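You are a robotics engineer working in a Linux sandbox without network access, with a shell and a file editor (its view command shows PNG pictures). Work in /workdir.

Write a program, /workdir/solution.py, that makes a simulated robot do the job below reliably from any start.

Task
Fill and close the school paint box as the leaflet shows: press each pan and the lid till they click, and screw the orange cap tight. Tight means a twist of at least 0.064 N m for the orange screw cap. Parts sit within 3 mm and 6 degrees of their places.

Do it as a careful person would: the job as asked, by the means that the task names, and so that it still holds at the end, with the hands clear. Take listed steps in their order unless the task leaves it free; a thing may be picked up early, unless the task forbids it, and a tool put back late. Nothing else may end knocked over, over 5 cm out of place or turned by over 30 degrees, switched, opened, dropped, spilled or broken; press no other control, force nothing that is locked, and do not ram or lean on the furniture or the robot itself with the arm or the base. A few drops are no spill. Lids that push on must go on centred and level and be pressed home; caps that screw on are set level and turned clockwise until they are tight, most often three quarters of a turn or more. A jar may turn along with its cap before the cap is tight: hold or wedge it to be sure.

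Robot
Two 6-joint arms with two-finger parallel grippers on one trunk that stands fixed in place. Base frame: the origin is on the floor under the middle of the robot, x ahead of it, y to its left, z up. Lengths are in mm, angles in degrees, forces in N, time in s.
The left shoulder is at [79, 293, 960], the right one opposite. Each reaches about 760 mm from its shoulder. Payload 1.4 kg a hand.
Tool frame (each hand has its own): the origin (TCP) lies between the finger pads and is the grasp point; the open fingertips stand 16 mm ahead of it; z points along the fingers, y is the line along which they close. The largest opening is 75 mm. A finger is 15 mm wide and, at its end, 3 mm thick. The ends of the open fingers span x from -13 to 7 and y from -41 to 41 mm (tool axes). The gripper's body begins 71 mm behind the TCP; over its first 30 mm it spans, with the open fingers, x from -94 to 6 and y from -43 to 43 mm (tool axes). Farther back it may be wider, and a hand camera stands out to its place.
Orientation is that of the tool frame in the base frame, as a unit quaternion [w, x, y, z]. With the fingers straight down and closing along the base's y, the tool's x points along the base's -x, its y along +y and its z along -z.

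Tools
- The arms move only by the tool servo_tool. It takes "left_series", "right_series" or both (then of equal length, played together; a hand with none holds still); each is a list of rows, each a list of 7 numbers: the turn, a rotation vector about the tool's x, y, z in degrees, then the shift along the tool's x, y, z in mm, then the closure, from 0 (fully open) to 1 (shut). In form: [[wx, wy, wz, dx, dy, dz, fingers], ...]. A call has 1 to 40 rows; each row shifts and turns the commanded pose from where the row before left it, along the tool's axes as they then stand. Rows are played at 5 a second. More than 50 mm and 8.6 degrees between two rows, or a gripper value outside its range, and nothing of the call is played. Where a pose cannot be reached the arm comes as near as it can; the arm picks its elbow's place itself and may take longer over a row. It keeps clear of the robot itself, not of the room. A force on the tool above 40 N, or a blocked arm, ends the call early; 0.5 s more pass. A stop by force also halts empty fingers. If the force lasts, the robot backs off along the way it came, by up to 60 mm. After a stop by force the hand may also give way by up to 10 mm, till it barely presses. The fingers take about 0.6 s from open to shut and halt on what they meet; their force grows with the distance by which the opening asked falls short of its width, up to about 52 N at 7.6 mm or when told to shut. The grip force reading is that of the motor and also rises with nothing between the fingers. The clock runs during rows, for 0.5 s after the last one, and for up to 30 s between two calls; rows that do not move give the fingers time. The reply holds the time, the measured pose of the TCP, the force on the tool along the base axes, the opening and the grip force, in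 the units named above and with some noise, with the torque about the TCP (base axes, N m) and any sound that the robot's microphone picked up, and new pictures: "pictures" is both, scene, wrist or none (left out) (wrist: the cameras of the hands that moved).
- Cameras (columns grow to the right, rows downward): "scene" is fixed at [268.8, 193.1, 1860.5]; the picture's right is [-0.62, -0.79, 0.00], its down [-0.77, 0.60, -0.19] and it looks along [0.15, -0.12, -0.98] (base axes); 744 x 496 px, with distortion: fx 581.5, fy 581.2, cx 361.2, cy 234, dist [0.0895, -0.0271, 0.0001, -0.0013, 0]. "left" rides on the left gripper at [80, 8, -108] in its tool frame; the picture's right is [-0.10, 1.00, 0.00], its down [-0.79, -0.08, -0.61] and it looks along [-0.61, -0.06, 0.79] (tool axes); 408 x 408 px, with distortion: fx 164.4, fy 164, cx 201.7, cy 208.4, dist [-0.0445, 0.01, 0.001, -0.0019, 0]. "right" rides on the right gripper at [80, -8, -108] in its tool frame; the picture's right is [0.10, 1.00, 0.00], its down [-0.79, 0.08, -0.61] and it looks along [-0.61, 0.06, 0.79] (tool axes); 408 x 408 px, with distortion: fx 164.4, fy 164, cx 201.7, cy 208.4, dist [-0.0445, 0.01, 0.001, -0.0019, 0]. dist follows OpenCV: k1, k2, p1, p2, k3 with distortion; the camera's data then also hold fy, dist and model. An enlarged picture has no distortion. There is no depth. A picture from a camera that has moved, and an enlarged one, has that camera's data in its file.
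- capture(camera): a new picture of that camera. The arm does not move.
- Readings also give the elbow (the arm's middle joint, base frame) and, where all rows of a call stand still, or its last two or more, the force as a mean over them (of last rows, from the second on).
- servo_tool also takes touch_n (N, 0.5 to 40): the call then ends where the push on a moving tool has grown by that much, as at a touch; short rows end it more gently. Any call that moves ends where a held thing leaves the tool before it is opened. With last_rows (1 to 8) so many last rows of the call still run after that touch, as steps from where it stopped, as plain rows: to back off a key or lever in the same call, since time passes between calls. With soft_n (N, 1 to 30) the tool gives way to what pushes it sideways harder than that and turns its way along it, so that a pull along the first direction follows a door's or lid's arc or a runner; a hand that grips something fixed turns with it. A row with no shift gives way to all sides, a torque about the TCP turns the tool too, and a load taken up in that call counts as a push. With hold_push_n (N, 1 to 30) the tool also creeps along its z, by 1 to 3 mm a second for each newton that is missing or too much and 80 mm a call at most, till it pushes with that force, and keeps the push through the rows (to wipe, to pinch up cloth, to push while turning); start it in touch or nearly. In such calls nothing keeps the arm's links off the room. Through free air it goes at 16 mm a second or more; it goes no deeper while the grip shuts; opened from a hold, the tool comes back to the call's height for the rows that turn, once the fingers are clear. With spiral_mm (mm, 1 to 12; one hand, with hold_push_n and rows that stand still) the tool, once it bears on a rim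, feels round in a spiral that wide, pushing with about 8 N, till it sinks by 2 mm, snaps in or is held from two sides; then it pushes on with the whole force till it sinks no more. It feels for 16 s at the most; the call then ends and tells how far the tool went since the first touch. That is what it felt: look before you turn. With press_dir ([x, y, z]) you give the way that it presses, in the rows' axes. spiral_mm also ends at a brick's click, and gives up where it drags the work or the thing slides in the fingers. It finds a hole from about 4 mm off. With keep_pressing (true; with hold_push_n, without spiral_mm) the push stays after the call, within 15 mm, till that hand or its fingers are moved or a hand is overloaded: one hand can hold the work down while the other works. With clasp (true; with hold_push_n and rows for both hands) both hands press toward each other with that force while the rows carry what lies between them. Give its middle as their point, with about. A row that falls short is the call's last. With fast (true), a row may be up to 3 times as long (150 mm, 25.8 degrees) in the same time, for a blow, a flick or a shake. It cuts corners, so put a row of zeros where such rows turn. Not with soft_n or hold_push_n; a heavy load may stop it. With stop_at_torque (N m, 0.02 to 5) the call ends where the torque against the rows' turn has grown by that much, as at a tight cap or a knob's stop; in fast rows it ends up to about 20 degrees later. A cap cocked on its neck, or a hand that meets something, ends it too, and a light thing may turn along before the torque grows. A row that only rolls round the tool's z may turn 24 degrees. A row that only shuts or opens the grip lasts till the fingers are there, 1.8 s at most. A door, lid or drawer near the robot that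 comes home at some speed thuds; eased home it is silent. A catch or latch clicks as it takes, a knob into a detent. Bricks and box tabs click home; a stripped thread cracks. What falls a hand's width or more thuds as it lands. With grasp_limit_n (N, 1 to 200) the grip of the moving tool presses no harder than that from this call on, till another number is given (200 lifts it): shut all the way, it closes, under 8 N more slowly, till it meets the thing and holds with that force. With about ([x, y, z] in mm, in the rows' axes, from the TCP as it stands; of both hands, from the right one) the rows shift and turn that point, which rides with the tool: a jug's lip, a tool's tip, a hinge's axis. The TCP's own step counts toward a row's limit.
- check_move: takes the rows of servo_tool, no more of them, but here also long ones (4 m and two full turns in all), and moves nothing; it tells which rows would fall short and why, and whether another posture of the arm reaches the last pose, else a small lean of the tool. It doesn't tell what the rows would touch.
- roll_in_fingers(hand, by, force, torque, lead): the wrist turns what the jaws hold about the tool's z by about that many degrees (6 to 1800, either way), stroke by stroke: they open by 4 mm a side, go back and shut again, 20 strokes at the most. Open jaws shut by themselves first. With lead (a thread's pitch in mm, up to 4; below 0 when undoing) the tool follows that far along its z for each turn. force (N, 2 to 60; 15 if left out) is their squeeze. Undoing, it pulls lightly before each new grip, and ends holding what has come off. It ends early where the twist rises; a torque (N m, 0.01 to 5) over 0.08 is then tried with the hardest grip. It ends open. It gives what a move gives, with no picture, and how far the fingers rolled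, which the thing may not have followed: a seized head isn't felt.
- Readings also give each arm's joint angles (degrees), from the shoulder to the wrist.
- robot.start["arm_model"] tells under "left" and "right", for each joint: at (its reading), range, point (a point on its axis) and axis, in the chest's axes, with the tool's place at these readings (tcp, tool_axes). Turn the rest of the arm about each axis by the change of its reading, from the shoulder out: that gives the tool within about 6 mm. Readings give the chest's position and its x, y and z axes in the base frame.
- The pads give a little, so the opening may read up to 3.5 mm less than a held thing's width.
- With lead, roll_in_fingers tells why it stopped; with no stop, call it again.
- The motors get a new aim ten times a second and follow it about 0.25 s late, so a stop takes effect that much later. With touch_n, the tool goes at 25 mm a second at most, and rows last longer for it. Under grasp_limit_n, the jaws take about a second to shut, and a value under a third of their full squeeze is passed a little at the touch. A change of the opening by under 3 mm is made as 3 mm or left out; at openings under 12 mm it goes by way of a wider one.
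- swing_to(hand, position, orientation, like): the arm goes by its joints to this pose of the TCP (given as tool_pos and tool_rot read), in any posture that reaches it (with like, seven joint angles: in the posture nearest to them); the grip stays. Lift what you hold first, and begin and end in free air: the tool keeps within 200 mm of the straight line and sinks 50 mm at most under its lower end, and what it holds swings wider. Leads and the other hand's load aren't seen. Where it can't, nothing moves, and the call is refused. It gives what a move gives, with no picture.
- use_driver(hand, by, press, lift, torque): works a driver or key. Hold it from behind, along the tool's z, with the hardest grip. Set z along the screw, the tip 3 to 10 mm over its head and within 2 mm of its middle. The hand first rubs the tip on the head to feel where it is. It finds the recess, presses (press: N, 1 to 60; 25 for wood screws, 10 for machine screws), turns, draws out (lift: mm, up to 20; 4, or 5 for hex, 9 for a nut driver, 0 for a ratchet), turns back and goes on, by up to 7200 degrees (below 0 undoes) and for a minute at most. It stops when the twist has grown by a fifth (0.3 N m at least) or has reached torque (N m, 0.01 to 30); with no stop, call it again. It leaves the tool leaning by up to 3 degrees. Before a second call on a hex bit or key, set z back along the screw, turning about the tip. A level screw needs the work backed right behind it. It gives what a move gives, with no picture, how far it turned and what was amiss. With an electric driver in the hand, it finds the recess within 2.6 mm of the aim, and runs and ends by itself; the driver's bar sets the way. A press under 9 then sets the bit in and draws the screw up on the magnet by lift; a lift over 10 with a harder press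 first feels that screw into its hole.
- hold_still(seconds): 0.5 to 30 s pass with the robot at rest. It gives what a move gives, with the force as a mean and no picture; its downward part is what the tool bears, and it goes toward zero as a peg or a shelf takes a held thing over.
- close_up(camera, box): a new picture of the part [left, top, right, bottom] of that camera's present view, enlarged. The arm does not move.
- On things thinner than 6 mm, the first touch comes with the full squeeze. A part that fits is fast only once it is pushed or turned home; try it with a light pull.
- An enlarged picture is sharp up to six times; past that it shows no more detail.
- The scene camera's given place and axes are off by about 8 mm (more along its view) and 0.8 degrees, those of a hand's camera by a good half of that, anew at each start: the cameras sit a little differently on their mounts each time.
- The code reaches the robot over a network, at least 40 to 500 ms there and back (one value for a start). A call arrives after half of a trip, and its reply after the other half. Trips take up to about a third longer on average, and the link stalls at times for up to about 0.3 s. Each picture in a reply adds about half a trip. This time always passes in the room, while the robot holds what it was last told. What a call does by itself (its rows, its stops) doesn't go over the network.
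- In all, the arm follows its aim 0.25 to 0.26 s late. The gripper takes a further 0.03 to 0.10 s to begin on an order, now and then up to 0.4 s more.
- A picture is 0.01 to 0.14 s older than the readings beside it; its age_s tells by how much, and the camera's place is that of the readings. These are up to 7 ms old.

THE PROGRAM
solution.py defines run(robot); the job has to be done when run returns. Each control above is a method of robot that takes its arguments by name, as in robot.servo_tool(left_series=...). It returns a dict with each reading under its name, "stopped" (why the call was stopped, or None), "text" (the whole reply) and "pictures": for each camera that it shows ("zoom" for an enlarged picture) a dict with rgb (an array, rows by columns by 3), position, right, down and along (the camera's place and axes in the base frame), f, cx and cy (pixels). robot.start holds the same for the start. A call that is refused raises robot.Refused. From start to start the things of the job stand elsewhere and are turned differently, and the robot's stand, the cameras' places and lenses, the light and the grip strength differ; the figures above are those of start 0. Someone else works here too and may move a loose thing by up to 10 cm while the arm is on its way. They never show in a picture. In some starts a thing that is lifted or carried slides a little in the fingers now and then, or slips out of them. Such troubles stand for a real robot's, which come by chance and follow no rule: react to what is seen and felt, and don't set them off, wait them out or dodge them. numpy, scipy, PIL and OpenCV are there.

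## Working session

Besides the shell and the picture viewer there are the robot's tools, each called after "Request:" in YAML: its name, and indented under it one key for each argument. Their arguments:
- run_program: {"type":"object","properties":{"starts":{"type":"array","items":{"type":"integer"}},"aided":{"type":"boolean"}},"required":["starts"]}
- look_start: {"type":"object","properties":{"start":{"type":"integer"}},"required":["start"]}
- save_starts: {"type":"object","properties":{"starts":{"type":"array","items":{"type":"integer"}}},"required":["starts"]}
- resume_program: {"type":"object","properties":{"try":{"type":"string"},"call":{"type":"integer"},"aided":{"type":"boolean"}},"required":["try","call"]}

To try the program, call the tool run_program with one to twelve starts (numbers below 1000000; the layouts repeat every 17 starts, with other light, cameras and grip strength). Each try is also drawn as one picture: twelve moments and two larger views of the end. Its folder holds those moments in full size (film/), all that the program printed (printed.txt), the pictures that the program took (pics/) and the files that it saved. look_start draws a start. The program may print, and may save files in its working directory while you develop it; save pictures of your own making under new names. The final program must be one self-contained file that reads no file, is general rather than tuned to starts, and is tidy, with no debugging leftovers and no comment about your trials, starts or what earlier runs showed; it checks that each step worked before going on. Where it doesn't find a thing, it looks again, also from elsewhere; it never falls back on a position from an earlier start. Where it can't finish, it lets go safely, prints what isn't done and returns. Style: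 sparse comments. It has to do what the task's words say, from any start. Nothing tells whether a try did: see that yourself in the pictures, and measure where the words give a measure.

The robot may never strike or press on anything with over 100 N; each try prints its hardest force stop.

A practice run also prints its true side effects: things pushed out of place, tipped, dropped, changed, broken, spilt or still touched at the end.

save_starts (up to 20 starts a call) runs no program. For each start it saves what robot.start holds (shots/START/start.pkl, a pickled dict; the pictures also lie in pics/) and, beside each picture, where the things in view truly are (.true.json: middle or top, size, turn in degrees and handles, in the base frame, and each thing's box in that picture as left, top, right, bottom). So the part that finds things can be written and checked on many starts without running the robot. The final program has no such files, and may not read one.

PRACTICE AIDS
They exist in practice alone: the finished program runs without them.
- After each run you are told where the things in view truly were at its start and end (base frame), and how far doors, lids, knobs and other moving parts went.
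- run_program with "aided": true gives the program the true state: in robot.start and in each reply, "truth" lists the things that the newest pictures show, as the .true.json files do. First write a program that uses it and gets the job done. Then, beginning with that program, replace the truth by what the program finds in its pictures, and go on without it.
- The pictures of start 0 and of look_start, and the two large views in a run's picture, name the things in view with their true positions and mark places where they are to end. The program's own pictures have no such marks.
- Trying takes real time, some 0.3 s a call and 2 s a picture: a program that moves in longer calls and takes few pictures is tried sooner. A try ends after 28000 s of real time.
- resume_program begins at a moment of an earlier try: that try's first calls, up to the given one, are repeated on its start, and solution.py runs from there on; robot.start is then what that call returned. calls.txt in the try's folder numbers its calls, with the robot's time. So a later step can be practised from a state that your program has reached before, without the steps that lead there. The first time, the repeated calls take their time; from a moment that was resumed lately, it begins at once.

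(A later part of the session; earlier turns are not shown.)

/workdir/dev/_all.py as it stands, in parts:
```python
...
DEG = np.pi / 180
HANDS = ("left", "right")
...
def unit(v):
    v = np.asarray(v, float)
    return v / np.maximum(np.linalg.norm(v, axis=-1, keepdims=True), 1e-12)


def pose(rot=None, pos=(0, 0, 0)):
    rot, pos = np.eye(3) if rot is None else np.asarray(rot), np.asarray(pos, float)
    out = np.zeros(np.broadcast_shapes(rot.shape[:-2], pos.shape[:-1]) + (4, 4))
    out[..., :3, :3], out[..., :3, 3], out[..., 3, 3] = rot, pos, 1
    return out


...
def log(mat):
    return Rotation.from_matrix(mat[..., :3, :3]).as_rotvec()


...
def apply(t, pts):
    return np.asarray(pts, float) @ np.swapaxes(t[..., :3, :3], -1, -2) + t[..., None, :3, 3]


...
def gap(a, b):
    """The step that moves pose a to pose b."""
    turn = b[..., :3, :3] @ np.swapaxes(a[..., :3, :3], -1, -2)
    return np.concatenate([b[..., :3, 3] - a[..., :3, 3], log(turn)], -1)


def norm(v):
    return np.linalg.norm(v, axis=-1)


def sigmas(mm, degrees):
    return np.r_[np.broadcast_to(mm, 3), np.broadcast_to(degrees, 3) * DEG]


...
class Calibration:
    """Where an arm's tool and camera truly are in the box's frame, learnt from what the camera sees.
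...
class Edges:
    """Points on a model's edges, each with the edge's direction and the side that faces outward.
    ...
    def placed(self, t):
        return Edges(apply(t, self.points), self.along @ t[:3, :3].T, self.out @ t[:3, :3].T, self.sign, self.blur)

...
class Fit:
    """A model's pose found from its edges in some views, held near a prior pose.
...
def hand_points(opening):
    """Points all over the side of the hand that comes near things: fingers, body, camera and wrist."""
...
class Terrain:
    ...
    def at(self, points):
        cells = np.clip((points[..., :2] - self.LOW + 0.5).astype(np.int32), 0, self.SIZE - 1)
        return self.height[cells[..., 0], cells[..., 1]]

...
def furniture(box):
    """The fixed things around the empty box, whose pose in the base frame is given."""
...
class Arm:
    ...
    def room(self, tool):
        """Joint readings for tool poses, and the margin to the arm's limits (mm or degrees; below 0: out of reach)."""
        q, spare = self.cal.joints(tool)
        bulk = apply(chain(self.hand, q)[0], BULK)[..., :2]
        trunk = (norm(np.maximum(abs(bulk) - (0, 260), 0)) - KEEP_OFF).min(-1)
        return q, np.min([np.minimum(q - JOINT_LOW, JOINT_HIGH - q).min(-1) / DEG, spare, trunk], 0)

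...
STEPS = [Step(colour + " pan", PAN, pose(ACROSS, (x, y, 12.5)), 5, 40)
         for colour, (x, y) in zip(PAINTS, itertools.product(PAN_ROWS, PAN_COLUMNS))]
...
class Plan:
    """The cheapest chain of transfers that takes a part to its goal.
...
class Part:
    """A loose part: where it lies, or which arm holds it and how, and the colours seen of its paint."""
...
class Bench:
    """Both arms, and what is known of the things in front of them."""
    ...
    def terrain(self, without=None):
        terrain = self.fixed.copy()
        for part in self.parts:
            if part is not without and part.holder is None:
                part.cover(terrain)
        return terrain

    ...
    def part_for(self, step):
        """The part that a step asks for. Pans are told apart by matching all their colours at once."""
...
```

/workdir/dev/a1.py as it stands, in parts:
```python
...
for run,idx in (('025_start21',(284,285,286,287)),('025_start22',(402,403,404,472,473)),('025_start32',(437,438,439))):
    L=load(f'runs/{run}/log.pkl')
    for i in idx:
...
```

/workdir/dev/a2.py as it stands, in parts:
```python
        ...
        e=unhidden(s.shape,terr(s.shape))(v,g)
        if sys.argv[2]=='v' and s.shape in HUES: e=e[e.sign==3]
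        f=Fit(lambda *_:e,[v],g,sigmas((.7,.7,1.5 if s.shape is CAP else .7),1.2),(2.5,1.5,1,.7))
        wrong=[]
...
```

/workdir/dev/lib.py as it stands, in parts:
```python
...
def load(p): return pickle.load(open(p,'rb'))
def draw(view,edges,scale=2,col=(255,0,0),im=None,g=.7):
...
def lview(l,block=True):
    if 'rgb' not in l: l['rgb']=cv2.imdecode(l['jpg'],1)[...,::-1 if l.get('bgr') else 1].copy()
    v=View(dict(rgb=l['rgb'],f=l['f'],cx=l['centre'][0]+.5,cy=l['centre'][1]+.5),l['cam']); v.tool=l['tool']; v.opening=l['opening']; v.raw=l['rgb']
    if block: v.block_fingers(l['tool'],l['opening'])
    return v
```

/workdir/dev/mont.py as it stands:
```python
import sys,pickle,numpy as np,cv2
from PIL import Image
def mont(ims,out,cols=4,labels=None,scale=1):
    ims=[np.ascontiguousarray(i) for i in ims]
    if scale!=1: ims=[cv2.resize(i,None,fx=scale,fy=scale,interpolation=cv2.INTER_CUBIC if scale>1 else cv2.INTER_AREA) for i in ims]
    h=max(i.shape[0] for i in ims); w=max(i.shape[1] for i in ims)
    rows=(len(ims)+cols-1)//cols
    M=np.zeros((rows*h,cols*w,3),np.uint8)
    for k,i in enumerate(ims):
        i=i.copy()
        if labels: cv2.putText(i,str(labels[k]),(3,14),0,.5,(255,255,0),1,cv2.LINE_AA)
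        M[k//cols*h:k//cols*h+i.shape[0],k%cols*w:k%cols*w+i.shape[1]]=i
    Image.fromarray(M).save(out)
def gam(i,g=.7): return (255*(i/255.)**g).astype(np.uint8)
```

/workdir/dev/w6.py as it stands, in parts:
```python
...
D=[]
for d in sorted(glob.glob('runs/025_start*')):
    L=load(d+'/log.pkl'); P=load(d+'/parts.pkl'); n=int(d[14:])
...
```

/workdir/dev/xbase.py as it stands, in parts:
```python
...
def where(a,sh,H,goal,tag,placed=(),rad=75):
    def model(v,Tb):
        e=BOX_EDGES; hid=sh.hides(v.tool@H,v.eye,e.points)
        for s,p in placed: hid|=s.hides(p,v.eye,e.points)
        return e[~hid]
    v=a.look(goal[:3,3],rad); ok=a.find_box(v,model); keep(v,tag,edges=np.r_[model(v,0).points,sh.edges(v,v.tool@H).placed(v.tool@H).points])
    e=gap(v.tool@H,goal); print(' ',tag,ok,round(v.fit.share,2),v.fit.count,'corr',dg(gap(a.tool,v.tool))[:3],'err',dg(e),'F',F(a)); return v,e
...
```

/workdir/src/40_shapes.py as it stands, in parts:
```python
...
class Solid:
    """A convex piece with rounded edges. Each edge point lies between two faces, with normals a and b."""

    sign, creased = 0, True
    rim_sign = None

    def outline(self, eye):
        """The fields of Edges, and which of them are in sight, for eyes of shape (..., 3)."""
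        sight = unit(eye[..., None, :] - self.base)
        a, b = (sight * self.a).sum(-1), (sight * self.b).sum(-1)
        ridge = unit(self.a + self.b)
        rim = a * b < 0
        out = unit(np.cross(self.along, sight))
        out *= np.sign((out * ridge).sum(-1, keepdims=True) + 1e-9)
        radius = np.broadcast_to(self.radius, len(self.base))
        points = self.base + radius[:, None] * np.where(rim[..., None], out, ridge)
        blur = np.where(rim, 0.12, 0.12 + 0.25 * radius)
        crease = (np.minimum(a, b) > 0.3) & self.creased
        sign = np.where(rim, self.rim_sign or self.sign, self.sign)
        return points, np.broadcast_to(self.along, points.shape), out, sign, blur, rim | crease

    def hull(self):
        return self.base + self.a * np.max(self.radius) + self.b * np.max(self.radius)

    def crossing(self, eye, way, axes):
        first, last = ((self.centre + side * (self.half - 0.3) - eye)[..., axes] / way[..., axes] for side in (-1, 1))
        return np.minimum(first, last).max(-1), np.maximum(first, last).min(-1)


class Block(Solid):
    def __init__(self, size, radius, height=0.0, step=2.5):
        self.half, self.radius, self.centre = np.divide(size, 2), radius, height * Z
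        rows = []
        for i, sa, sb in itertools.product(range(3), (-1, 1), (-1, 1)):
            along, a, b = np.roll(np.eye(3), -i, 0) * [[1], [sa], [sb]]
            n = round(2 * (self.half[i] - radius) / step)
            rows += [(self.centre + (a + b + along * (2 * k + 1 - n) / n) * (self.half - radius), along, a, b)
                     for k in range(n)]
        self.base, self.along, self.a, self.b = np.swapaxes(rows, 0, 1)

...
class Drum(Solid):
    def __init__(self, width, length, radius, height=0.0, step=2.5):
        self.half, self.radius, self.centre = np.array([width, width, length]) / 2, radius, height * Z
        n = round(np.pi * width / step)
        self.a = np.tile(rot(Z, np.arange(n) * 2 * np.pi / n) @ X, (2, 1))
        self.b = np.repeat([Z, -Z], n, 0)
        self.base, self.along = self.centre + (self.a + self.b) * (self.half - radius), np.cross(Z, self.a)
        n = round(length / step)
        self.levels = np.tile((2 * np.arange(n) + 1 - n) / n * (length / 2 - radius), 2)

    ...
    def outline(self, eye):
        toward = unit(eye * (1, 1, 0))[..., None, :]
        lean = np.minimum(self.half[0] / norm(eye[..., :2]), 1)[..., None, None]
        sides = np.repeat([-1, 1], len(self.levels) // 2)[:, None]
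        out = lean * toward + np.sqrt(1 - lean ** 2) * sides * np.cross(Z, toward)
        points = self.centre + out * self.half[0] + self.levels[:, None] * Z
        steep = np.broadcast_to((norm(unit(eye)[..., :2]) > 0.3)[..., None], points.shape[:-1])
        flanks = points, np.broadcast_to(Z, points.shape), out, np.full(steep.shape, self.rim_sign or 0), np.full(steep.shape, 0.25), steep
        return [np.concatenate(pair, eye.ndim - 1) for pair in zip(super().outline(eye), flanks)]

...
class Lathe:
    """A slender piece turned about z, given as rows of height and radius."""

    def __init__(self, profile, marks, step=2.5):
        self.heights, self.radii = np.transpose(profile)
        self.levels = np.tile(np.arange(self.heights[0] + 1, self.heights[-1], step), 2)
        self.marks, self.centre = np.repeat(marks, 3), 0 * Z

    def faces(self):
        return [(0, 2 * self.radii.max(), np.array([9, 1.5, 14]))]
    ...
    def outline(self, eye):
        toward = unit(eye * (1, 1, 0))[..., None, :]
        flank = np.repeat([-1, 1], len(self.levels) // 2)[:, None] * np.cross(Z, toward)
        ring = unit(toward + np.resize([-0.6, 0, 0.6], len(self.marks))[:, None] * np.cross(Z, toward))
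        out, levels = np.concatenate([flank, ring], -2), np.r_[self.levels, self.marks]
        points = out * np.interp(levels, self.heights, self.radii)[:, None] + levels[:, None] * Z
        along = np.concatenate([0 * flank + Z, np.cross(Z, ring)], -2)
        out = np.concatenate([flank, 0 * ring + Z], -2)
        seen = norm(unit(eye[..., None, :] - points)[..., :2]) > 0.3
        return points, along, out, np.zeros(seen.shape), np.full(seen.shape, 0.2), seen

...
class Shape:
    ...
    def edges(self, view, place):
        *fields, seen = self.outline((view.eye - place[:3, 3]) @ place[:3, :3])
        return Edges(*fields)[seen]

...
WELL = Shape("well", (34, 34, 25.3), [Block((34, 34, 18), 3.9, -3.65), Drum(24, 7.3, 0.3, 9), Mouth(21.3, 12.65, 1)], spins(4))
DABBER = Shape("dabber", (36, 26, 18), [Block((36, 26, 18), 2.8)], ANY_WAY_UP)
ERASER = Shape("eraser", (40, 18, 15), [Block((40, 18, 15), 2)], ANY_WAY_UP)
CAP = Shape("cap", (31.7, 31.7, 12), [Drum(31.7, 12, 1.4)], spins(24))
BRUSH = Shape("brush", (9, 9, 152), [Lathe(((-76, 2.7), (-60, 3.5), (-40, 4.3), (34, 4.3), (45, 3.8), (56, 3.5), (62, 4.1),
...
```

View /workdir/pics/a.png

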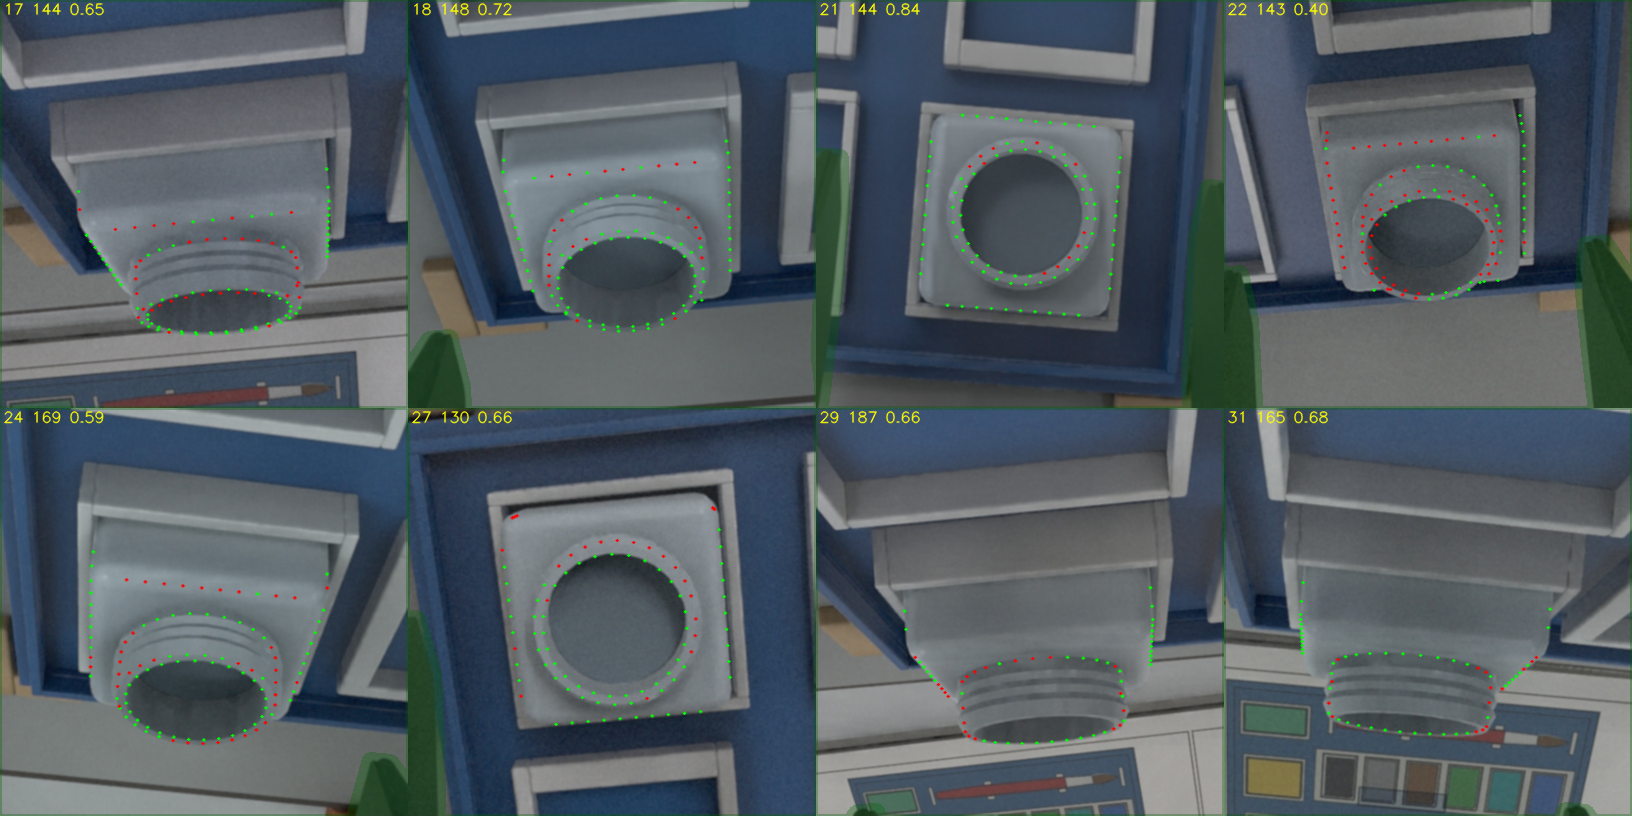

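```bash
cd /workdir && python - <<'E'
def sub(f,a,b,n=1):
    s=open(f).read(); assert s.count(a)>=1,(f,a); open(f,'w').write(s.replace(a,b) if n==0 else s.replace(a,b,n))
f='src/40_shapes.py'
sub(f,'''    sign, creased = 0, True
    rim_sign = None
''','''    sign, creased, vivid = 0, True, False
''')
sub(f,'np.where(rim, self.rim_sign or self.sign, self.sign)','np.where(rim & self.vivid, 3, self.sign)')
sub(f,'np.full(steep.shape, self.rim_sign or 0)','np.full(steep.shape, 3 * self.vivid)')
sub(f,'''    def __init__(self, size, radius, height=0.0, step=2.5):
        self.half, self.radius, self.centre = np.divide(size, 2), radius, height * Z
''','''    def __init__(self, size, radius, height=0.0, step=2.5, vivid=False):
        self.half, self.radius, self.centre, self.vivid = np.divide(size, 2), radius, height * Z, vivid
''')
sub(f,'''    def __init__(self, width, length, radius, height=0.0, step=2.5):
        self.half, self.radius, self.centre = np.array([width, width, length]) / 2, radius, height * Z
''','''    def __init__(self, width, length, radius, height=0.0, step=2.5, vivid=False):
        self.half, self.radius, self.centre, self.vivid = np.array([width, width, length]) / 2, radius, height * Z, vivid
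''')
sub(f,'Block((36, 26, 18), 2.8)]','Block((36, 26, 18), 2.8, vivid=True)]')
sub(f,'Block((40, 18, 15), 2)]','Block((40, 18, 15), 2, vivid=True)]')
sub(f,'Drum(31.7, 12, 1.4)]','Drum(31.7, 12, 1.4, vivid=True)]')
sub(f,'''    """A slender piece turned about z, given as rows of height and radius."""''','''    """A slender piece turned about z, given as rows of height and radius. It is painted between its first two marks."""''')
sub(f,'''        along = np.concatenate([0 * flank + Z, np.cross(Z, ring)], -2)
        out = np.concatenate([flank, 0 * ring + Z], -2)
''','''        along = np.concatenate([0 * flank + Z, np.cross(Z, ring)], -2)
        out = np.concatenate([flank, 0 * ring + np.outer(np.sign(self.marks), Z)], -2)
''')
sub(f,'''        return points, along, out, np.zeros(seen.shape), np.full(seen.shape, 0.2), seen''','''        sign = np.broadcast_to(3 * (levels <= self.marks[3]), seen.shape)
        return points, along, out, sign, np.full(seen.shape, 0.2), seen''')
E
cat > dev/a4.py <<'E'
from lib import *
np.set_printoptions(precision=2,suppress=True,linewidth=220)
S={s.shape.name:s.shape for s in STEPS}; R=collections.defaultdict(list)
for run in sorted(glob.glob('runs/025_start*')):
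    for i,l in enumerate(load(run+'/log.pkl')):
        if l.get('shape') in('eraser','dabber','cap','brush') and 'pose' in l and l['share']>.6 and 'in_box' not in l['tag']:
            sh=S[l['shape']]; v=lview(l); v.cam=l.get('fcam',v.cam); T=l['pose']
            e=sh.edges(v,T); e0=Edges(e.points,e.along,e.out,0,e.blur)
            f=[Fit(lambda *_:x,[v],T,sigmas(1.5,2),(2.5,1.5,1,.7)) for x in (e0,e)]
            g=gap(f[0].pose,f[1].pose); ray=unit(T[:3,3]-v.eye); al=g[:3]@ray
            R[l['shape'],l['tag'].split('<')[0]].append((f[0].share,f[1].share,al,norm(g[:3]-al*ray),norm(g[3:])/DEG))
for k,r in sorted(R.items()):
    r=np.array(r); print(k,len(r),'mean',r.mean(0),'min',r[:,:2].min(0),'q90',np.quantile(abs(r[:,2:]),.9,0))
E
python dev/a4.py; sed -i 's/^for s in (ERASER.*//; s/ and s.shape in HUES//g; s/\.sign==3/.sign!=0/g; s/(2.5,1.5,1,.7)/(3,2,1.5,1,.7)/g' dev/a2.py; python dev/a2.py well,brush v
```

```text
('brush', 'check_hold') 112 mean [0.82 0.85 0.06 0.23 0.19] min [0.66 0.62] q90 [0.19 0.41 0.38]
('brush', 'find') 86 mean [0.88 0.89 0.17 0.19 0.2 ] min [0.77 0.72] q90 [0.43 0.33 0.42]
('cap', 'check_hold') 61 mean [0.86 0.87 0.11 0.07 0.33] min [0.56 0.79] q90 [0.39 0.13 0.65]
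('cap', 'find') 33 mean [0.85 0.88 0.09 0.06 0.25] min [0.71 0.65] q90 [0.35 0.1  0.35]
('cap', 'tighten') 102 mean [0.8  0.78 0.61 0.26 1.14] min [0.62 0.01] q90 [1.25 0.65 2.6 ]
('cap', 'two_views') 30 mean [0.89 0.93 0.17 0.19 0.61] min [0.41 0.56] q90 [0.44 0.29 0.89]
('dabber', 'check_hold') 56 mean [0.78 0.58 0.64 0.94 0.8 ] min [0.59 0.17] q90 [2.1  2.12 1.73]
('dabber', 'find') 92 mean [0.85 0.83 0.48 0.17 0.62] min [0.59 0.21] q90 [1.   0.65 2.  ]
('dabber', 'two_views') 52 mean [0.89 0.91 0.16 0.07 0.34] min [0.55 0.47] q90 [0.52 0.08 0.43]
('eraser', 'check_hold') 75 mean [0.73 0.71 0.7  0.28 0.83] min [0.3  0.02] q90 [1.79 0.68 1.89]
('eraser', 'find') 78 mean [0.77 0.63 0.78 0.25 1.1 ] min [0.61 0.02] q90 [2.15 0.81 3.5 ]
('eraser', 'two_views') 34 mean [0.87 0.91 0.46 0.1  0.52] min [0.7  0.58] q90 [0.78 0.23 0.92]
17 144 well 0.92/1.0 27 [ 0.1 -0.7  0.7  0.2 -0.2  0. ] | 0.10/0.4 0.11/0.0 0.12/0.8 0.14/0.1 | t 0 el 69
17 289 brush 0.94/0.5 94 [-0.3 -0.2  0.2 -0.5  0.  -0.1] | 0.73/0.5 0.87/0.6 0.43/1.2 0.44/1.0 | t 15 el 33
18 148 well 0.96/1.0 27 [ 0.5  0.3  0.8 -0.2 -0.1 -0. ] | 0.19/0.2 0.29/0.9 0.43/0.2 0.32/0.5 | t 0 el 46
18 207 brush 0.96/0.5 94 [-0.3 -0.3  0.2 -0.3  0.  -0.3] | 0.84/0.5 0.91/0.6 0.45/1.2 0.45/1.0 | t 15 el 24
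21 144 well 0.69/0.2 27 [-0.   0.1  0.  -0.1 -0.  -0. ] | 0.12/0.2 0.70/2.5 0.12/0.5 0.91/2.5 | t 0 el 3
21 195 brush 0.90/0.4 94 [-0.3 -0.1  0.2 -0.4  0.   0.1] | 0.73/0.6 0.83/0.6 0.47/1.1 0.46/0.9 | t 15 el 31
22 143 well 0.95/1.3 27 [-1.3  0.2 -0.1 -0.2 -0.7  0. ] | 0.34/1.6 0.14/0.7 0.14/0.3 0.19/0.2 | t 0 el 36
22 205 brush 0.90/0.7 94 [ 0.6 -0.2  0.1 -0.2 -0.  -0.3] | 0.79/0.5 0.86/0.5 0.50/1.0 0.50/1.1 | t 15 el 23
24 169 well 0.97/1.0 27 [ 0.5 -0.2  0.8  0.1  0.  -0. ] | 0.19/0.1 0.17/0.3 0.35/0.6 0.18/0.1 | t 0 el 52
24 191 brush 0.83/0.5 94 [ 0.5 -0.   0.  -0.1 -0.   0.1] | 0.62/0.1 0.76/0.2 0.48/1.3 0.45/1.4 | t 15 el 30
27 130 well 0.82/0.9 27 [ 0.6  0.6  0.3 -0.3  0.4  0. ] | 0.17/0.3 0.34/1.5 0.45/1.9 0.15/0.0 | t 0 el 9
27 181 brush 0.91/0.7 94 [ 0.5 -0.3  0.2 -0.4 -0.   0.1] | 0.74/0.2 0.83/0.3 0.50/1.3 0.49/1.4 | t 15 el 22
27 193 brush 0.92/0.5 94 [-0.3 -0.3  0.2 -0.3  0.  -0.1] | 0.72/0.6 0.85/0.7 0.43/1.2 0.43/1.0 | t 15 el 26
29 187 well 0.00/0.0 0 [0. 0. 0. 0. 0. 0.] | 0.00/0.0 0.00/0.0 0.00/0.0 0.00/0.0 | t 0 el 75
29 335 brush 0.96/0.2 94 [ 0.  -0.1  0.1 -0.1 -0.   0.2] | 0.87/0.4 0.91/0.4 0.59/1.2 0.59/1.3 | t 15 el 25
29 348 brush 0.94/0.5 94 [-0.2 -0.2  0.3 -0.4  0.   0.4] | 0.72/0.5 0.87/0.6 0.43/1.2 0.44/1.1 | t 15 el 37
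30 203 brush 0.89/0.7 94 [-0.5 -0.2  0.3 -0.3  0.  -0.2] | 0.61/0.7 0.79/0.9 0.40/0.9 0.41/0.7 | t 15 el 44
31 165 well 0.00/0.0 0 [0. 0. 0. 0. 0. 0.] | 0.00/0.0 0.00/0.0 0.00/0.0 0.00/0.0 | t 0 el 77
31 226 brush 0.95/0.3 94 [-0.1 -0.2  0.2 -0.3  0.   0.2] | 0.73/0.4 0.88/0.5 0.42/1.4 0.44/1.2 | t 15 el 37
32 142 well 0.96/0.5 27 [0.4 0.1 0.2 0.2 0.3 0. ] | 0.31/0.5 0.39/1.3 0.11/0.2 0.19/0.2 | t 0 el 32
32 184 brush 0.91/0.4 89 [-0.3  0.   0.   0.   0.  -0.4] | 0.81/0.5 0.89/0.5 0.46/1.2 0.45/1.0 | t 15 el 25
37 317 brush 0.94/0.8 94 [ 0.8 -0.2 -0.  -0.3 -0.  -0. ] | 0.84/0.9 0.90/0.9 0.60/0.6 0.60/0.7 | t 15 el 20
```

```bash
cd /workdir && cat > dev/a5.py <<'E'
from lib import *
S={s.shape.name:s.shape for s in STEPS}; ims=[];lab=[]
for run in sorted(glob.glob('runs/025_start*')):
    n=collections.Counter()
    for i,l in enumerate(load(run+'/log.pkl')):
        if l.get('shape') in('eraser','dabber') and 'pose' in l and l['share']>.6 and 'in_box' not in l['tag']:
            sh=S[l['shape']]; v=lview(l); v.cam=l.get('fcam',v.cam); T=l['pose']; key=l['shape'],l['tag'].split('<')[0]
            e=sh.edges(v,T); f=Fit(lambda *_:e,[v],T,sigmas(1.5,2),(2.5,1.5,1,.7))
            if f.share<.55 and n[key]<1:
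                n[key]+=1; ims.append(cv2.resize(draw(v,e.placed(T),1),(272,272),interpolation=cv2.INTER_AREA)); lab.append(f"{run[14:]} {i} {key[1]} {f.share:.2f} {l['opening']}")
mont(ims[:24],'pics/a.png',6,lab); print(len(ims))
E
python dev/a5.py
```

```text
19
```

View /workdir/pics/a.png

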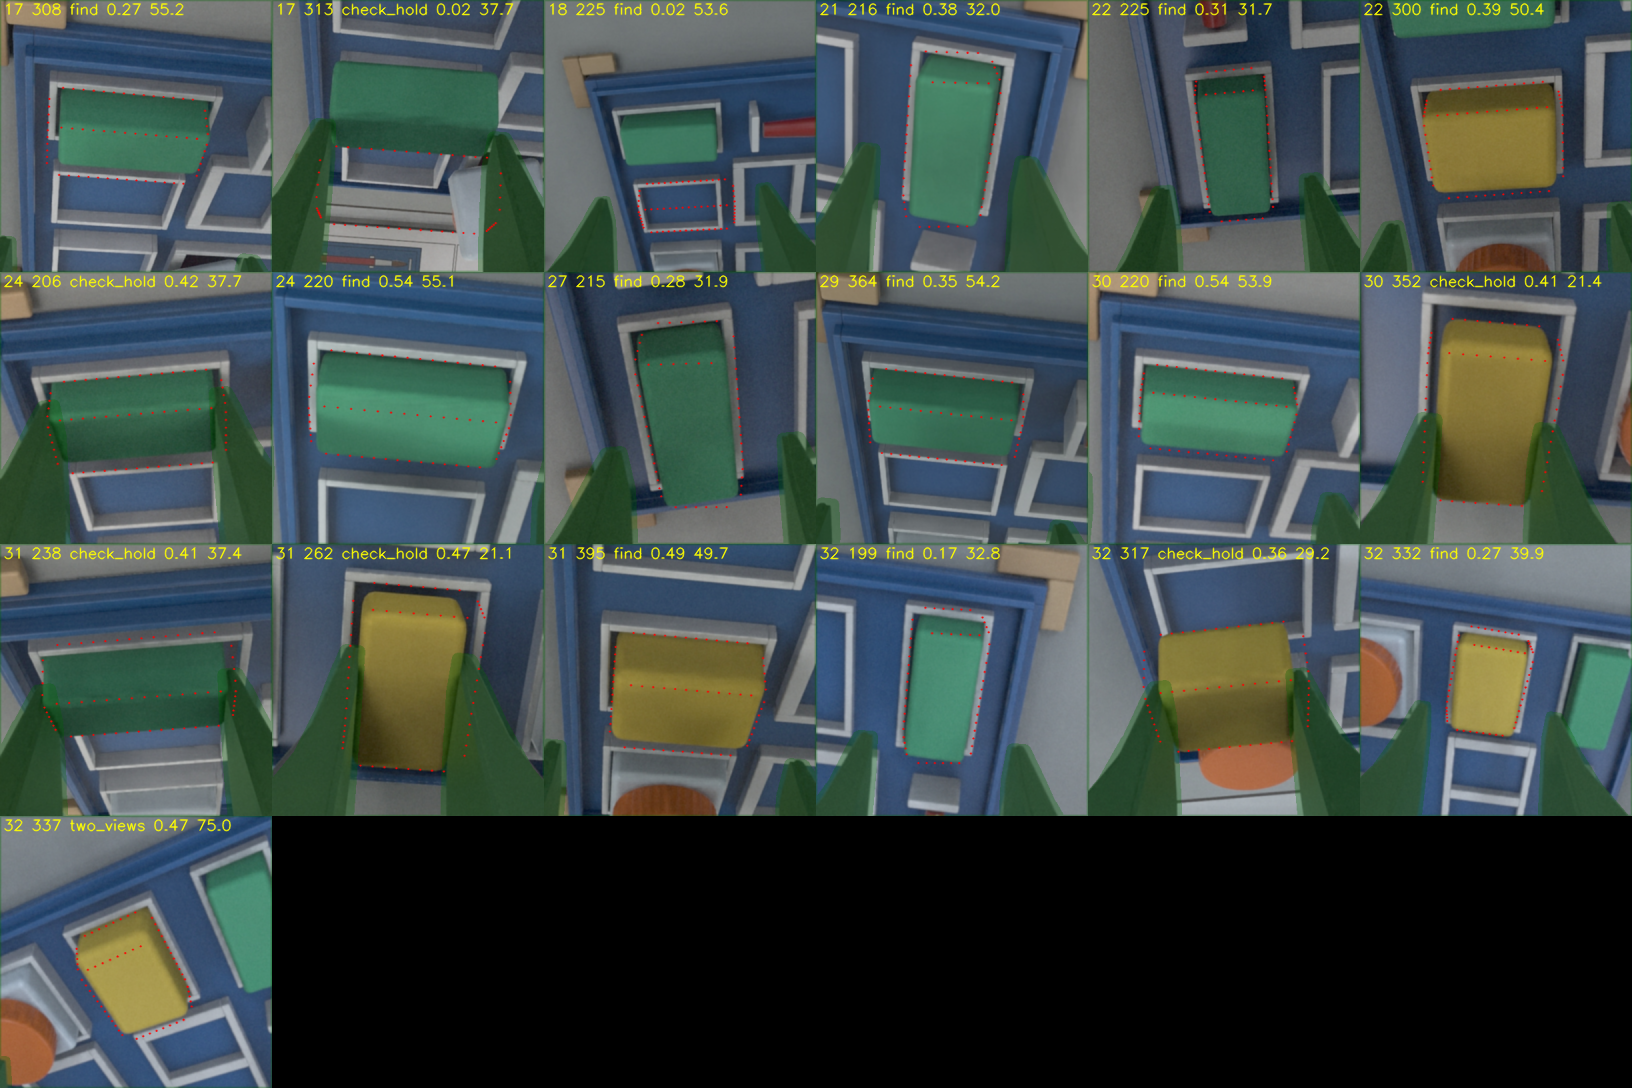

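```bash
cd /workdir && for n in 18 21 31 32; do echo "== $n"; awk '/stroke/{p=1} /===== brush/{p=0} p' runs/025_start$n/trace.txt | grep -v "track\| box " | cut -c1-170; done
```

```text
== 18
[672|172]  stroke left 16 38 [-6.1 -3.5 14.1]
[701|177]   let_go 40.7 [ 1.  -0.5  2.7] [-2.  1.  3.] at [ 37.5 -81.1  46.7] yaw -82 w 30.4
[732|180]   let_go 40.7 [-1.9  0.7  2.3] [-6.  1.  6.] at [ 38.  -79.9  47.4] yaw -82 w 30.7
[755|182]   let_go 40.7 [-2.2 -0.2  1.5] [ 0. -3.  4.] at [ 37.9 -80.6  43.7] yaw -82 w 29.9
[783|185]   let_go 40.7 [-1.4  1.3  1.7] [-2. -4.  1.] at [ 36.2 -80.6  40.2] yaw -82 w 31.0
[815|188]   !! left ['tighten', 'fit_in', 'carry_out'] ['stopped in row 15 (left hand): the torque grew by the amount asked; the commanded pose is now the measured one']
[815|188]   let_go 40.7 [ 3.9 -1.4  1.6] [3. 2. 0.] at [ 37.3 -79.1  41.6] yaw -74 w 29.9
[834|190]   !! left ['tighten', 'fit_in', 'carry_out'] ['stopped in row 3 (left hand): the torque grew by the amount asked; the commanded pose is now the measured one']
[834|190]   let_go 40.7 [-6.1  4.4  1.3] [-4.  1. -5.] at [ 31.2 -92.1  40.9] yaw 24 w 30.2
== 21
[682|162]  stroke right 18 22 [ 0.  -4.4 15.6]
[702|165]   let_go 40.7 [-0.8 -0.6  3.3] [-1. -3.  1.] at [ 35.3 -84.5  44. ] yaw -37 w 30.0
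[724|166]   let_go 40.7 [-0.9 -0.4  1.5] [ 0. -1.  5.] at [ 36.3 -84.1  44.1] yaw -37 w 30.5
[745|167]   let_go 40.7 [-1.2 -0.5  2.8] [ 1. -7. -1.] at [ 36.4 -85.7  43.4] yaw -37 w 30.8
[779|170]   let_go 40.7 [-1.5 -0.1  2.3] [ 3. -3.  0.] at [ 34.9 -84.4  45.3] yaw -37 w 30.5
[799|171]   !! right ['tighten', 'fit_in', 'carry_out'] ['stopped in row 6 (right hand): the torque grew by the amount asked; the commanded pose is now the measured one']
[799|171]   let_go 40.7 [ 1.5  1.3 -0.2] [-1.  6. -2.] at [ 35.9 -91.3  42.1] yaw 52 w 29.8
[828|174]   !! right ['tighten', 'fit_in', 'carry_out'] ['stopped in row 3 (right hand): the torque grew by the amount asked; the commanded pose is now the measured one']
[828|174]   let_go 40.7 [-3.6 -1.3  1.1] [ 2. -3. -4.] at [ 38.2 -90.6  47.1] yaw 83 w 30.0
== 31
[643|184]  stroke right 14 45 [-2.1 -7.9 13.1]
[661|188]   let_go 40.7 [-2.  -1.6  1.7] [-2. -8.  5.] at [ 30.1 -84.5  43.5] yaw -22 w 29.9
[686|191]   let_go 40.7 [-1.9 -1.3  1.4] [ 9. -9.  6.] at [ 28.1 -84.1  38.4] yaw -22 w 30.8
[710|194]   let_go 40.7 [-1.5 -2.4  2.7] [ 5. -1.  5.] at [ 28.5 -82.5  42.2] yaw -23 w 30.8
[737|197]   let_go 40.7 [-1.1 -1.9  1.1] [-2. -6.  7.] at [ 30.1 -84.   37.9] yaw -22 w 30.8
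[762|200]   let_go 40.7 [-2.  -2.3  1.8] [ 6. -4.  4.] at [ 29.5 -86.6  43.2] yaw -22 w 30.8
[787|203] **   !! right ['tighten', 'fit_in', 'carry_out'] ['stops so far: 1', 'stopped in row 10 (right hand): the torque grew by the amount asked; the commanded pose is
[787|203]   let_go 40.7 [0.4 0.4 1.6] [-6.  5.  6.] at [ 27.7 -88.7  41. ] yaw 7 w 30.4
[808|206] **   !! right ['tighten', 'fit_in', 'carry_out'] ['stops so far: 1', 'stopped in row 3 (right hand): the torque grew by the amount asked; the commanded pose is 
[808|206]   let_go 40.7 [-6.6 -1.7  0.7] [ 7. -4. -2.] at [ 34.7 -94.5  42.1] yaw 70 w 30.1
== 32
[452|156]  stroke right 19 8 [ 0.6 -1.4 16.4]
[470|159]   let_go 40.7 [0.3 0.1 3.6] [ 1. -1.  3.] at [ 37.1 -85.7  45.6] yaw -22 w 30.7
[495|162]   let_go 40.7 [ 1.  -0.1  2.6] [6. 0. 1.] at [ 38.1 -88.2  44.2] yaw -22 w 30.9
[512|163]   let_go 40.7 [-1.7 -0.9  2. ] [1. 5. 4.] at [ 36.6 -87.3  43.7] yaw -22 w 30.7
[530|164]   let_go 40.7 [-1.  -0.4  2.7] [ 0. -5.  9.] at [ 36.9 -87.4  41.8] yaw -22 w 30.2
[544|165]   !! right ['tighten', 'fit_in', 'carry_out'] ['stopped in row 3 (right hand): the torque grew by the amount asked; the commanded pose is now the measured one']
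[544|165]   let_go 40.7 [-0.9 -1.1  0.5] [-3.  2.  6.] at [ 38.9 -87.8  44.4] yaw 97 w 30.4
[558|168]   !! right ['tighten', 'fit_in', 'carry_out'] ['stopped in row 3 (right hand): the torque grew by the amount asked; the commanded pose is now the measured one']
[558|168]   let_go 40.7 [2.  1.  1.4] [ 2.  3. -7.] at [ 39.4 -89.2  45.6] yaw 107 w 30.4
```

```bash
cd /workdir && cat > dev/p3.py <<'E'
from lib import *
np.set_printoptions(precision=1,suppress=True,linewidth=220)
cv2.setNumThreads(1)
SH={s.shape.name:s.shape for s in STEPS}
class FakeArm(Arm):
    def __init__(s,hand,box,seat,values): s.hand=hand; s.cal=Calibration(hand,box,seat); s.cal.values=values
def tilt(T): return round(np.arccos(-T[2,2])/DEG)
def setup(run):
    d=load(f'runs/{run}/parts.pkl'); arms=[FakeArm(h,*c) for h,c in zip(HANDS,d['cal'])]
    b=Bench.__new__(Bench); b.arms=arms; b.parts=[]; b.fixed=furniture(arms[0].cal.box)
    for n,T,paints in d['parts']: p=Part(SH[n],T); p.paints=paints; b.parts.append(p)
    return b
if __name__=='__main__':
  b=setup(sys.argv[1])
  for s in STEPS:
    p=b.part_for(s)
    if s.name.startswith(sys.argv[2]): break
    p.pose,p.home=s.goal,True
  sh=p.shape; plan=Plan(b.arms,b.terrain(p),sh,s.goal); G=plan.grasps; ter=plan.roomy
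  print(p.pose,b.arms[0].cal.box[:3,3],[a.cal.values[6:12]/DEG for a in b.arms])
  print('finish',np.isfinite(plan.finish).sum(1),'onward',np.isfinite(plan.onward).sum(1),len(plan.spots))
  tools=((p.pose@pose(sh.turns))[:,None]@G.tools).reshape(-1,4,4); w=np.tile(G.widths,len(sh.turns)); on=np.tile(np.minimum(plan.finish,plan.onward),len(sh.turns))
  for j,a in enumerate(b.arms):
    m=a.room(tools)[1]; ok=(m>-12)&(tools[:,2,2]<-.4); R={}
    for k in np.where(ok)[0]:
        hp=np.r_[hand_points(w[k]),hand_points(w[k]+7)]; pts=apply(tools[k],hp); c=pts[:,2]-ter.at(pts); key=(tilt(tools[k]),round(np.arctan2(-tools[k][0,1],tools[k][1,1])/DEG))
        if key not in R or min(c.min(),m[k])>min(R[key][:2]): R[key]=(round(c.min(),1),round(m[k]),hp[c.argmin()].round().tolist(),pts[c.argmin()].round().tolist(),round(on[j,k],1),(a.room(tools[k])[0]/DEG).round())
    for k,r in sorted(R.items(),key=lambda x:-min(x[1][:2]))[:6]: print(a.hand,k,*r)
E
for a in "025_start27 orange" "025_start24 cap" "025_start30 water" "025_start37 water"; do echo "=== $a"; python dev/p3.py $a; done
```

```text
=== 025_start27 orange
[[   0.5   -0.9   -0.   107.2]
 [   0.9    0.5    0.  -194.9]
 [  -0.    -0.     1.     7.6]
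 [   0.     0.     0.     1. ]] [518.8 145.2 752. ] [array([ 0. ,  0. ,  0.1, -1.4, -0.8,  1.7]), array([ 0. , -0. , -0.1,  2.7, -0.4, -1.8])]
finish [25  0] onward [2148 2148] 14
left (45, -31) -0.0 8 [5.0, 18.0, 16.0] [104.0, -173.0, -0.0] 7.2 [-32.  74.  45.  17.   1.  -3.]
left (53, -31) -9.5 21 [101.0, 20.0, -99.0] [-11.0, -102.0, 0.0] 7.3 [-32.  71.  54.   3.   1.  -3.]
left (60, -31) -30.8 32 [101.0, 7.0, -99.0] [-15.0, -115.0, -19.0] 7.5 [-32.  68.  66. -14.   1.  -3.]
right (45, 59) -2.1 37 [101.0, 7.0, -99.0] [19.0, -330.0, 14.0] 7.4 [ 17.  63.  64.  13.  29. -31.]
right (30, 149) 0.6 -4 [-4.0, -18.0, 16.0] [103.0, -172.0, 1.0] 7.1 [  36.   80.   32.   52.  -27. -115.]
right (38, 149) -3.8 -4 [-96.0, -35.0, -57.0] [24.0, -105.0, 9.0] 7.0 [  36.   78.   40.   42.  -34. -117.]
right (45, -31) -0.1 -5 [5.0, 18.0, 16.0] [103.0, -172.0, -0.0] 7.2 [ 33.  78.  31.  43. -39.  57.]
right (53, -31) -9.5 6 [101.0, 20.0, -99.0] [-11.0, -102.0, 0.0] 7.3 [ 33.  74.  43.  30. -45.  53.]
right (52, 59) -14.6 38 [101.0, 7.0, -99.0] [25.0, -320.0, 2.0] 7.4 [ 16.  62.  70.   1.  33. -28.]
=== 025_start24 cap
[[  0.1  -0.7   0.7 128.9]
 [  1.    0.2  -0.  -27.6]
 [ -0.1   0.7   0.7   3.1]
 [  0.    0.    0.    1. ]] [511.9  80.5 752. ] [array([-0.1,  0.1, -0.3, -2.3,  1.8, -1.6]), array([-0. ,  0.1, -0. ,  1.3,  1.4, -1. ])]
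finish [48 57] onward [720 720] 14
left (47, 3) -14.4 6 [101.0, -20.0, -99.0] [-22.0, -56.0, 6.0] 7.1 [-27.  75.  44.  22.  23. -17.]
left (47, -8) -19.9 31 [101.0, 20.0, -99.0] [-20.0, 12.0, 0.0] 7.2 [-22.  68.  60.   7.   6. -13.]
left (54, -8) -31.1 35 [101.0, 20.0, -99.0] [-12.0, 10.0, -11.0] 7.3 [-23.  65.  69.  -6.   8. -12.]
left (54, 3) -31.2 25 [101.0, -20.0, -99.0] [-14.0, -54.0, -11.0] 7.3 [-27.  70.  57.   6.  26. -14.]
left (58, 14) -32.0 -11 [101.0, 7.0, -99.0] [-13.0, -53.0, -12.0] 7.3 [-31.  91.  14.  35.  43. -19.]
left (57, -19) -41.8 36 [101.0, 20.0, -99.0] [-9.0, 34.0, -22.0] 7.4 [-18.  64.  76. -15. -11. -11.]
right (54, 3) -31.2 -5 [101.0, -20.0, -99.0] [-14.0, -54.0, -11.0] 7.3 [ 36.  83.  31.  14. -24.  26.]
right (58, 14) -32.0 20 [101.0, 7.0, -99.0] [-13.0, -53.0, -12.0] 7.3 [32. 74. 53. -7. -7. 24.]
right (62, 3) -50.4 13 [101.0, -20.0, -99.0] [-11.0, -53.0, -30.0] 7.6 [ 37.  77.  49.  -6. -28.  23.]
right (65, 14) -50.5 28 [101.0, 7.0, -99.0] [-10.0, -47.0, -30.0] 7.6 [ 33.  72.  63. -22. -11.  23.]
right (50, 14) -148.4 5 [-96.0, -40.0, -57.0] [154.0, -92.0, 102.0] 7.2 [32. 78. 42.  8. -4. 24.]
right (63, 27) -161.4 27 [-96.0, -40.0, -57.0] [153.0, -110.0, 89.0] 7.5 [ 28.  73.  62. -21.  10.  24.]
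=== 025_start30 water
[[  0.3  -0.9   0.  114.8]
 [  0.9   0.3  -0.  103.7]
 [  0.    0.    1.   13.5]
 [  0.    0.    0.    1. ]] [543.9 -52.6 752. ] [array([ 0.1,  0.2, -0. ,  2.1, -2.2,  4.1]), array([ 0. ,  0. , -0.6, -4.9, -0.5, -1.6])]
finish [ 0 10] onward [2208 2208] 14
left (44, -20) -16.5 38 [101.0, 7.0, -99.0] [-24.0, 163.0, 20.0] 8.9 [-25.  62.  66.   5.   5.  -7.]
left (52, -20) -29.5 42 [101.0, 7.0, -99.0] [-23.0, 162.0, 7.0] 9.0 [-26.  58.  78. -11.   6.  -7.]
left (59, -20) -48.9 43 [101.0, 7.0, -99.0] [-20.0, 162.0, -12.0] 9.3 [-26.  57.  87. -26.   6.  -7.]
left (37, -20) -127.9 26 [-96.0, 41.0, -57.0] [149.0, 135.0, 122.0] 8.7 [-25.  65.  57.  19.   5.  -8.]
left (29, -20) -152.9 -6 [-77.0, 38.0, -45.0] [150.0, 131.0, 97.0] 8.6 [-25.  77.  30.  41.   4.  -8.]
=== 025_start37 water
[[  0.7  -0.7   0.  119.7]
 [  0.7   0.7  -0.   57. ]
 [ -0.    0.    1.   12.8]
 [  0.    0.    0.    1. ]] [559.9 -15.  752. ] [array([-0. ,  0.2, -0. , -0.9, -0.8, -3.9]), array([ 0. ,  0.2, -0.1,  2.6, -1.1, -0.2])]
finish [0 8] onward [2208 2208] 14
left (52, -45) -23.3 3 [101.0, 20.0, -124.0] [6.0, 198.0, 14.0] 10.4 [-17.  78.  40.  15. -21.  21.]
left (59, -45) -37.5 14 [101.0, 20.0, -124.0] [14.0, 189.0, -0.0] 10.5 [-17.  75.  49.  -0. -24.  18.]
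right (59, 45) -32.9 -8 [101.0, 20.0, -99.0] [2.0, -33.0, -13.0] 10.5 [25. 86. 25.  7. 19. -9.]
```

```bash
cd /workdir && ls runs/025_start24 runs/025_start24/film | head -40; ls shots | head -30; cat dev/v5.py; python - <<'E'
import json,glob
for f in sorted(glob.glob('shots/7/pics/*scene*true.json')+glob.glob('shots/7/*scene*true.json')):
    d=json.load(open(f)); print(f); 
    for t in (d if isinstance(d,list) else d.get('things',d)): print({k:v for k,v in t.items() if k!='box'})
E
```

```text
runs/025_start24:
calls.txt
film
film.png
log.pkl
parts.pkl
pics
printed.txt
solution.py
trace.txt

runs/025_start24/film:
00_0s.png
01_55s.png
02_110s.png
03_181s.png
04_286s.png
05_441s.png
06_604s.png
07_785s.png
08_974s.png
09_1210s.png
10_1497s.png
11_1814s.png
0
1
10
11
12
13
14
15
16
2
3
4
5
6
7
8
9
from lib import *
L=load(glob.glob('runs/'+sys.argv[1])[0]+'/log.pkl'); idx=[]
for a in sys.argv[2:]:
    idx+=list(range(*map(int,a.split(':')))) if ':' in a else [int(a)]
ims=[]
for i in idx:
    l=L[i]; im=gam(cv2.imdecode(l['jpg'],1)[...,::-1].copy())
    for u in l.get('uv',[]):
        if abs(u).max()<2000: cv2.circle(im,tuple((u*16).round().astype(int).tolist()),12,(255,0,0),-1,cv2.LINE_AA,4)
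    ims.append(im)
mont(ims,'pics/a.png',min(4,len(ims)),[f"{i} {L[i]['tag']} {L[i].get('share') or 0:.2f}" for i in idx])
shots/7/pics/000_scene.true.json
{'name': 'paint brush', 'centre': [450.0, 370.0, 764.0], 'size': [152.0, 9.0, 9.0], 'yaw': -90.0, 'tilt': 10, 'foot_top_z': [759.0, 770.0]}
{'name': 'yellow dabber', 'centre': [532.0, 274.0, 761.0], 'size': [36.0, 26.0, 18.0], 'yaw': -117.0, 'tilt': 0, 'foot_top_z': [752.0, 770.0]}
{'name': 'green eraser', 'centre': [391.0, 500.0, 759.0], 'size': [40.0, 18.0, 15.0], 'yaw': -128.0, 'tilt': 0, 'foot_top_z': [752.0, 767.0]}
{'name': 'square water well', 'centre': [350.0, 266.0, 758.0], 'size': [34.0, 34.0, 25.0], 'yaw': -166.0, 'tilt': 25, 'foot_top_z': [739.0, 777.0]}
{'name': 'white paint pan', 'centre': [397.0, -348.0, 751.0], 'size': [22.0, 32.0, 15.0], 'yaw': 41.0, 'tilt': 90, 'foot_top_z': [740.0, 762.0]}
{'name': 'yellow paint pan', 'centre': [462.0, -272.0, 759.0], 'size': [22.0, 32.0, 15.0], 'yaw': 178.0, 'tilt': 0, 'foot_top_z': [752.0, 767.0]}
{'name': 'orange paint pan', 'centre': [388.0, -120.0, 759.0], 'size': [22.0, 32.0, 15.0], 'yaw': 100.0, 'tilt': 0, 'foot_top_z': [752.0, 767.0]}
{'name': 'red paint pan', 'centre': [546.0, -108.0, 759.0], 'size': [22.0, 32.0, 15.0], 'yaw': 151.0, 'tilt': 0, 'foot_top_z': [752.0, 767.0]}
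{'name': 'pink paint pan', 'centre': [483.0, -214.0, 759.0], 'size': [22.0, 32.0, 15.0], 'yaw': -147.0, 'tilt': 0, 'foot_top_z': [752.0, 767.0]}
{'name': 'purple paint pan', 'centre': [594.0, -209.0, 759.0], 'size': [22.0, 32.0, 15.0], 'yaw': -84.0, 'tilt': 0, 'foot_top_z': [752.0, 767.0]}
{'name': 'blue paint pan', 'centre': [466.0, -125.0, 759.0], 'size': [22.0, 32.0, 15.0], 'yaw': -108.0, 'tilt': 0, 'foot_top_z': [752.0, 767.0]}
{'name': 'teal paint pan', 'centre': [564.0, -255.0, 759.0], 'size': [22.0, 32.0, 15.0], 'yaw': -122.0, 'tilt': 0, 'foot_top_z': [752.0, 767.0]}
{'name': 'green paint pan', 'centre': [542.0, -200.0, 759.0], 'size': [22.0, 32.0, 15.0], 'yaw': 62.0, 'tilt': 0, 'foot_top_z': [752.0, 767.0]}
{'name': 'brown paint pan', 'centre': [510.0, -308.0, 759.0], 'size': [22.0, 32.0, 15.0], 'yaw': 109.0, 'tilt': 0, 'foot_top_z': [752.0, 767.0]}
{'name': 'grey paint pan', 'centre': [374.0, -210.0, 759.0], 'size': [22.0, 32.0, 15.0], 'yaw': 47.0, 'tilt': 0, 'foot_top_z': [752.0, 767.0]}
{'name': 'black paint pan', 'centre': [340.0, -264.0, 747.0], 'size': [22.0, 32.0, 15.0], 'yaw': 33.0, 'tilt': 0, 'foot_top_z': [740.0, 755.0]}
```

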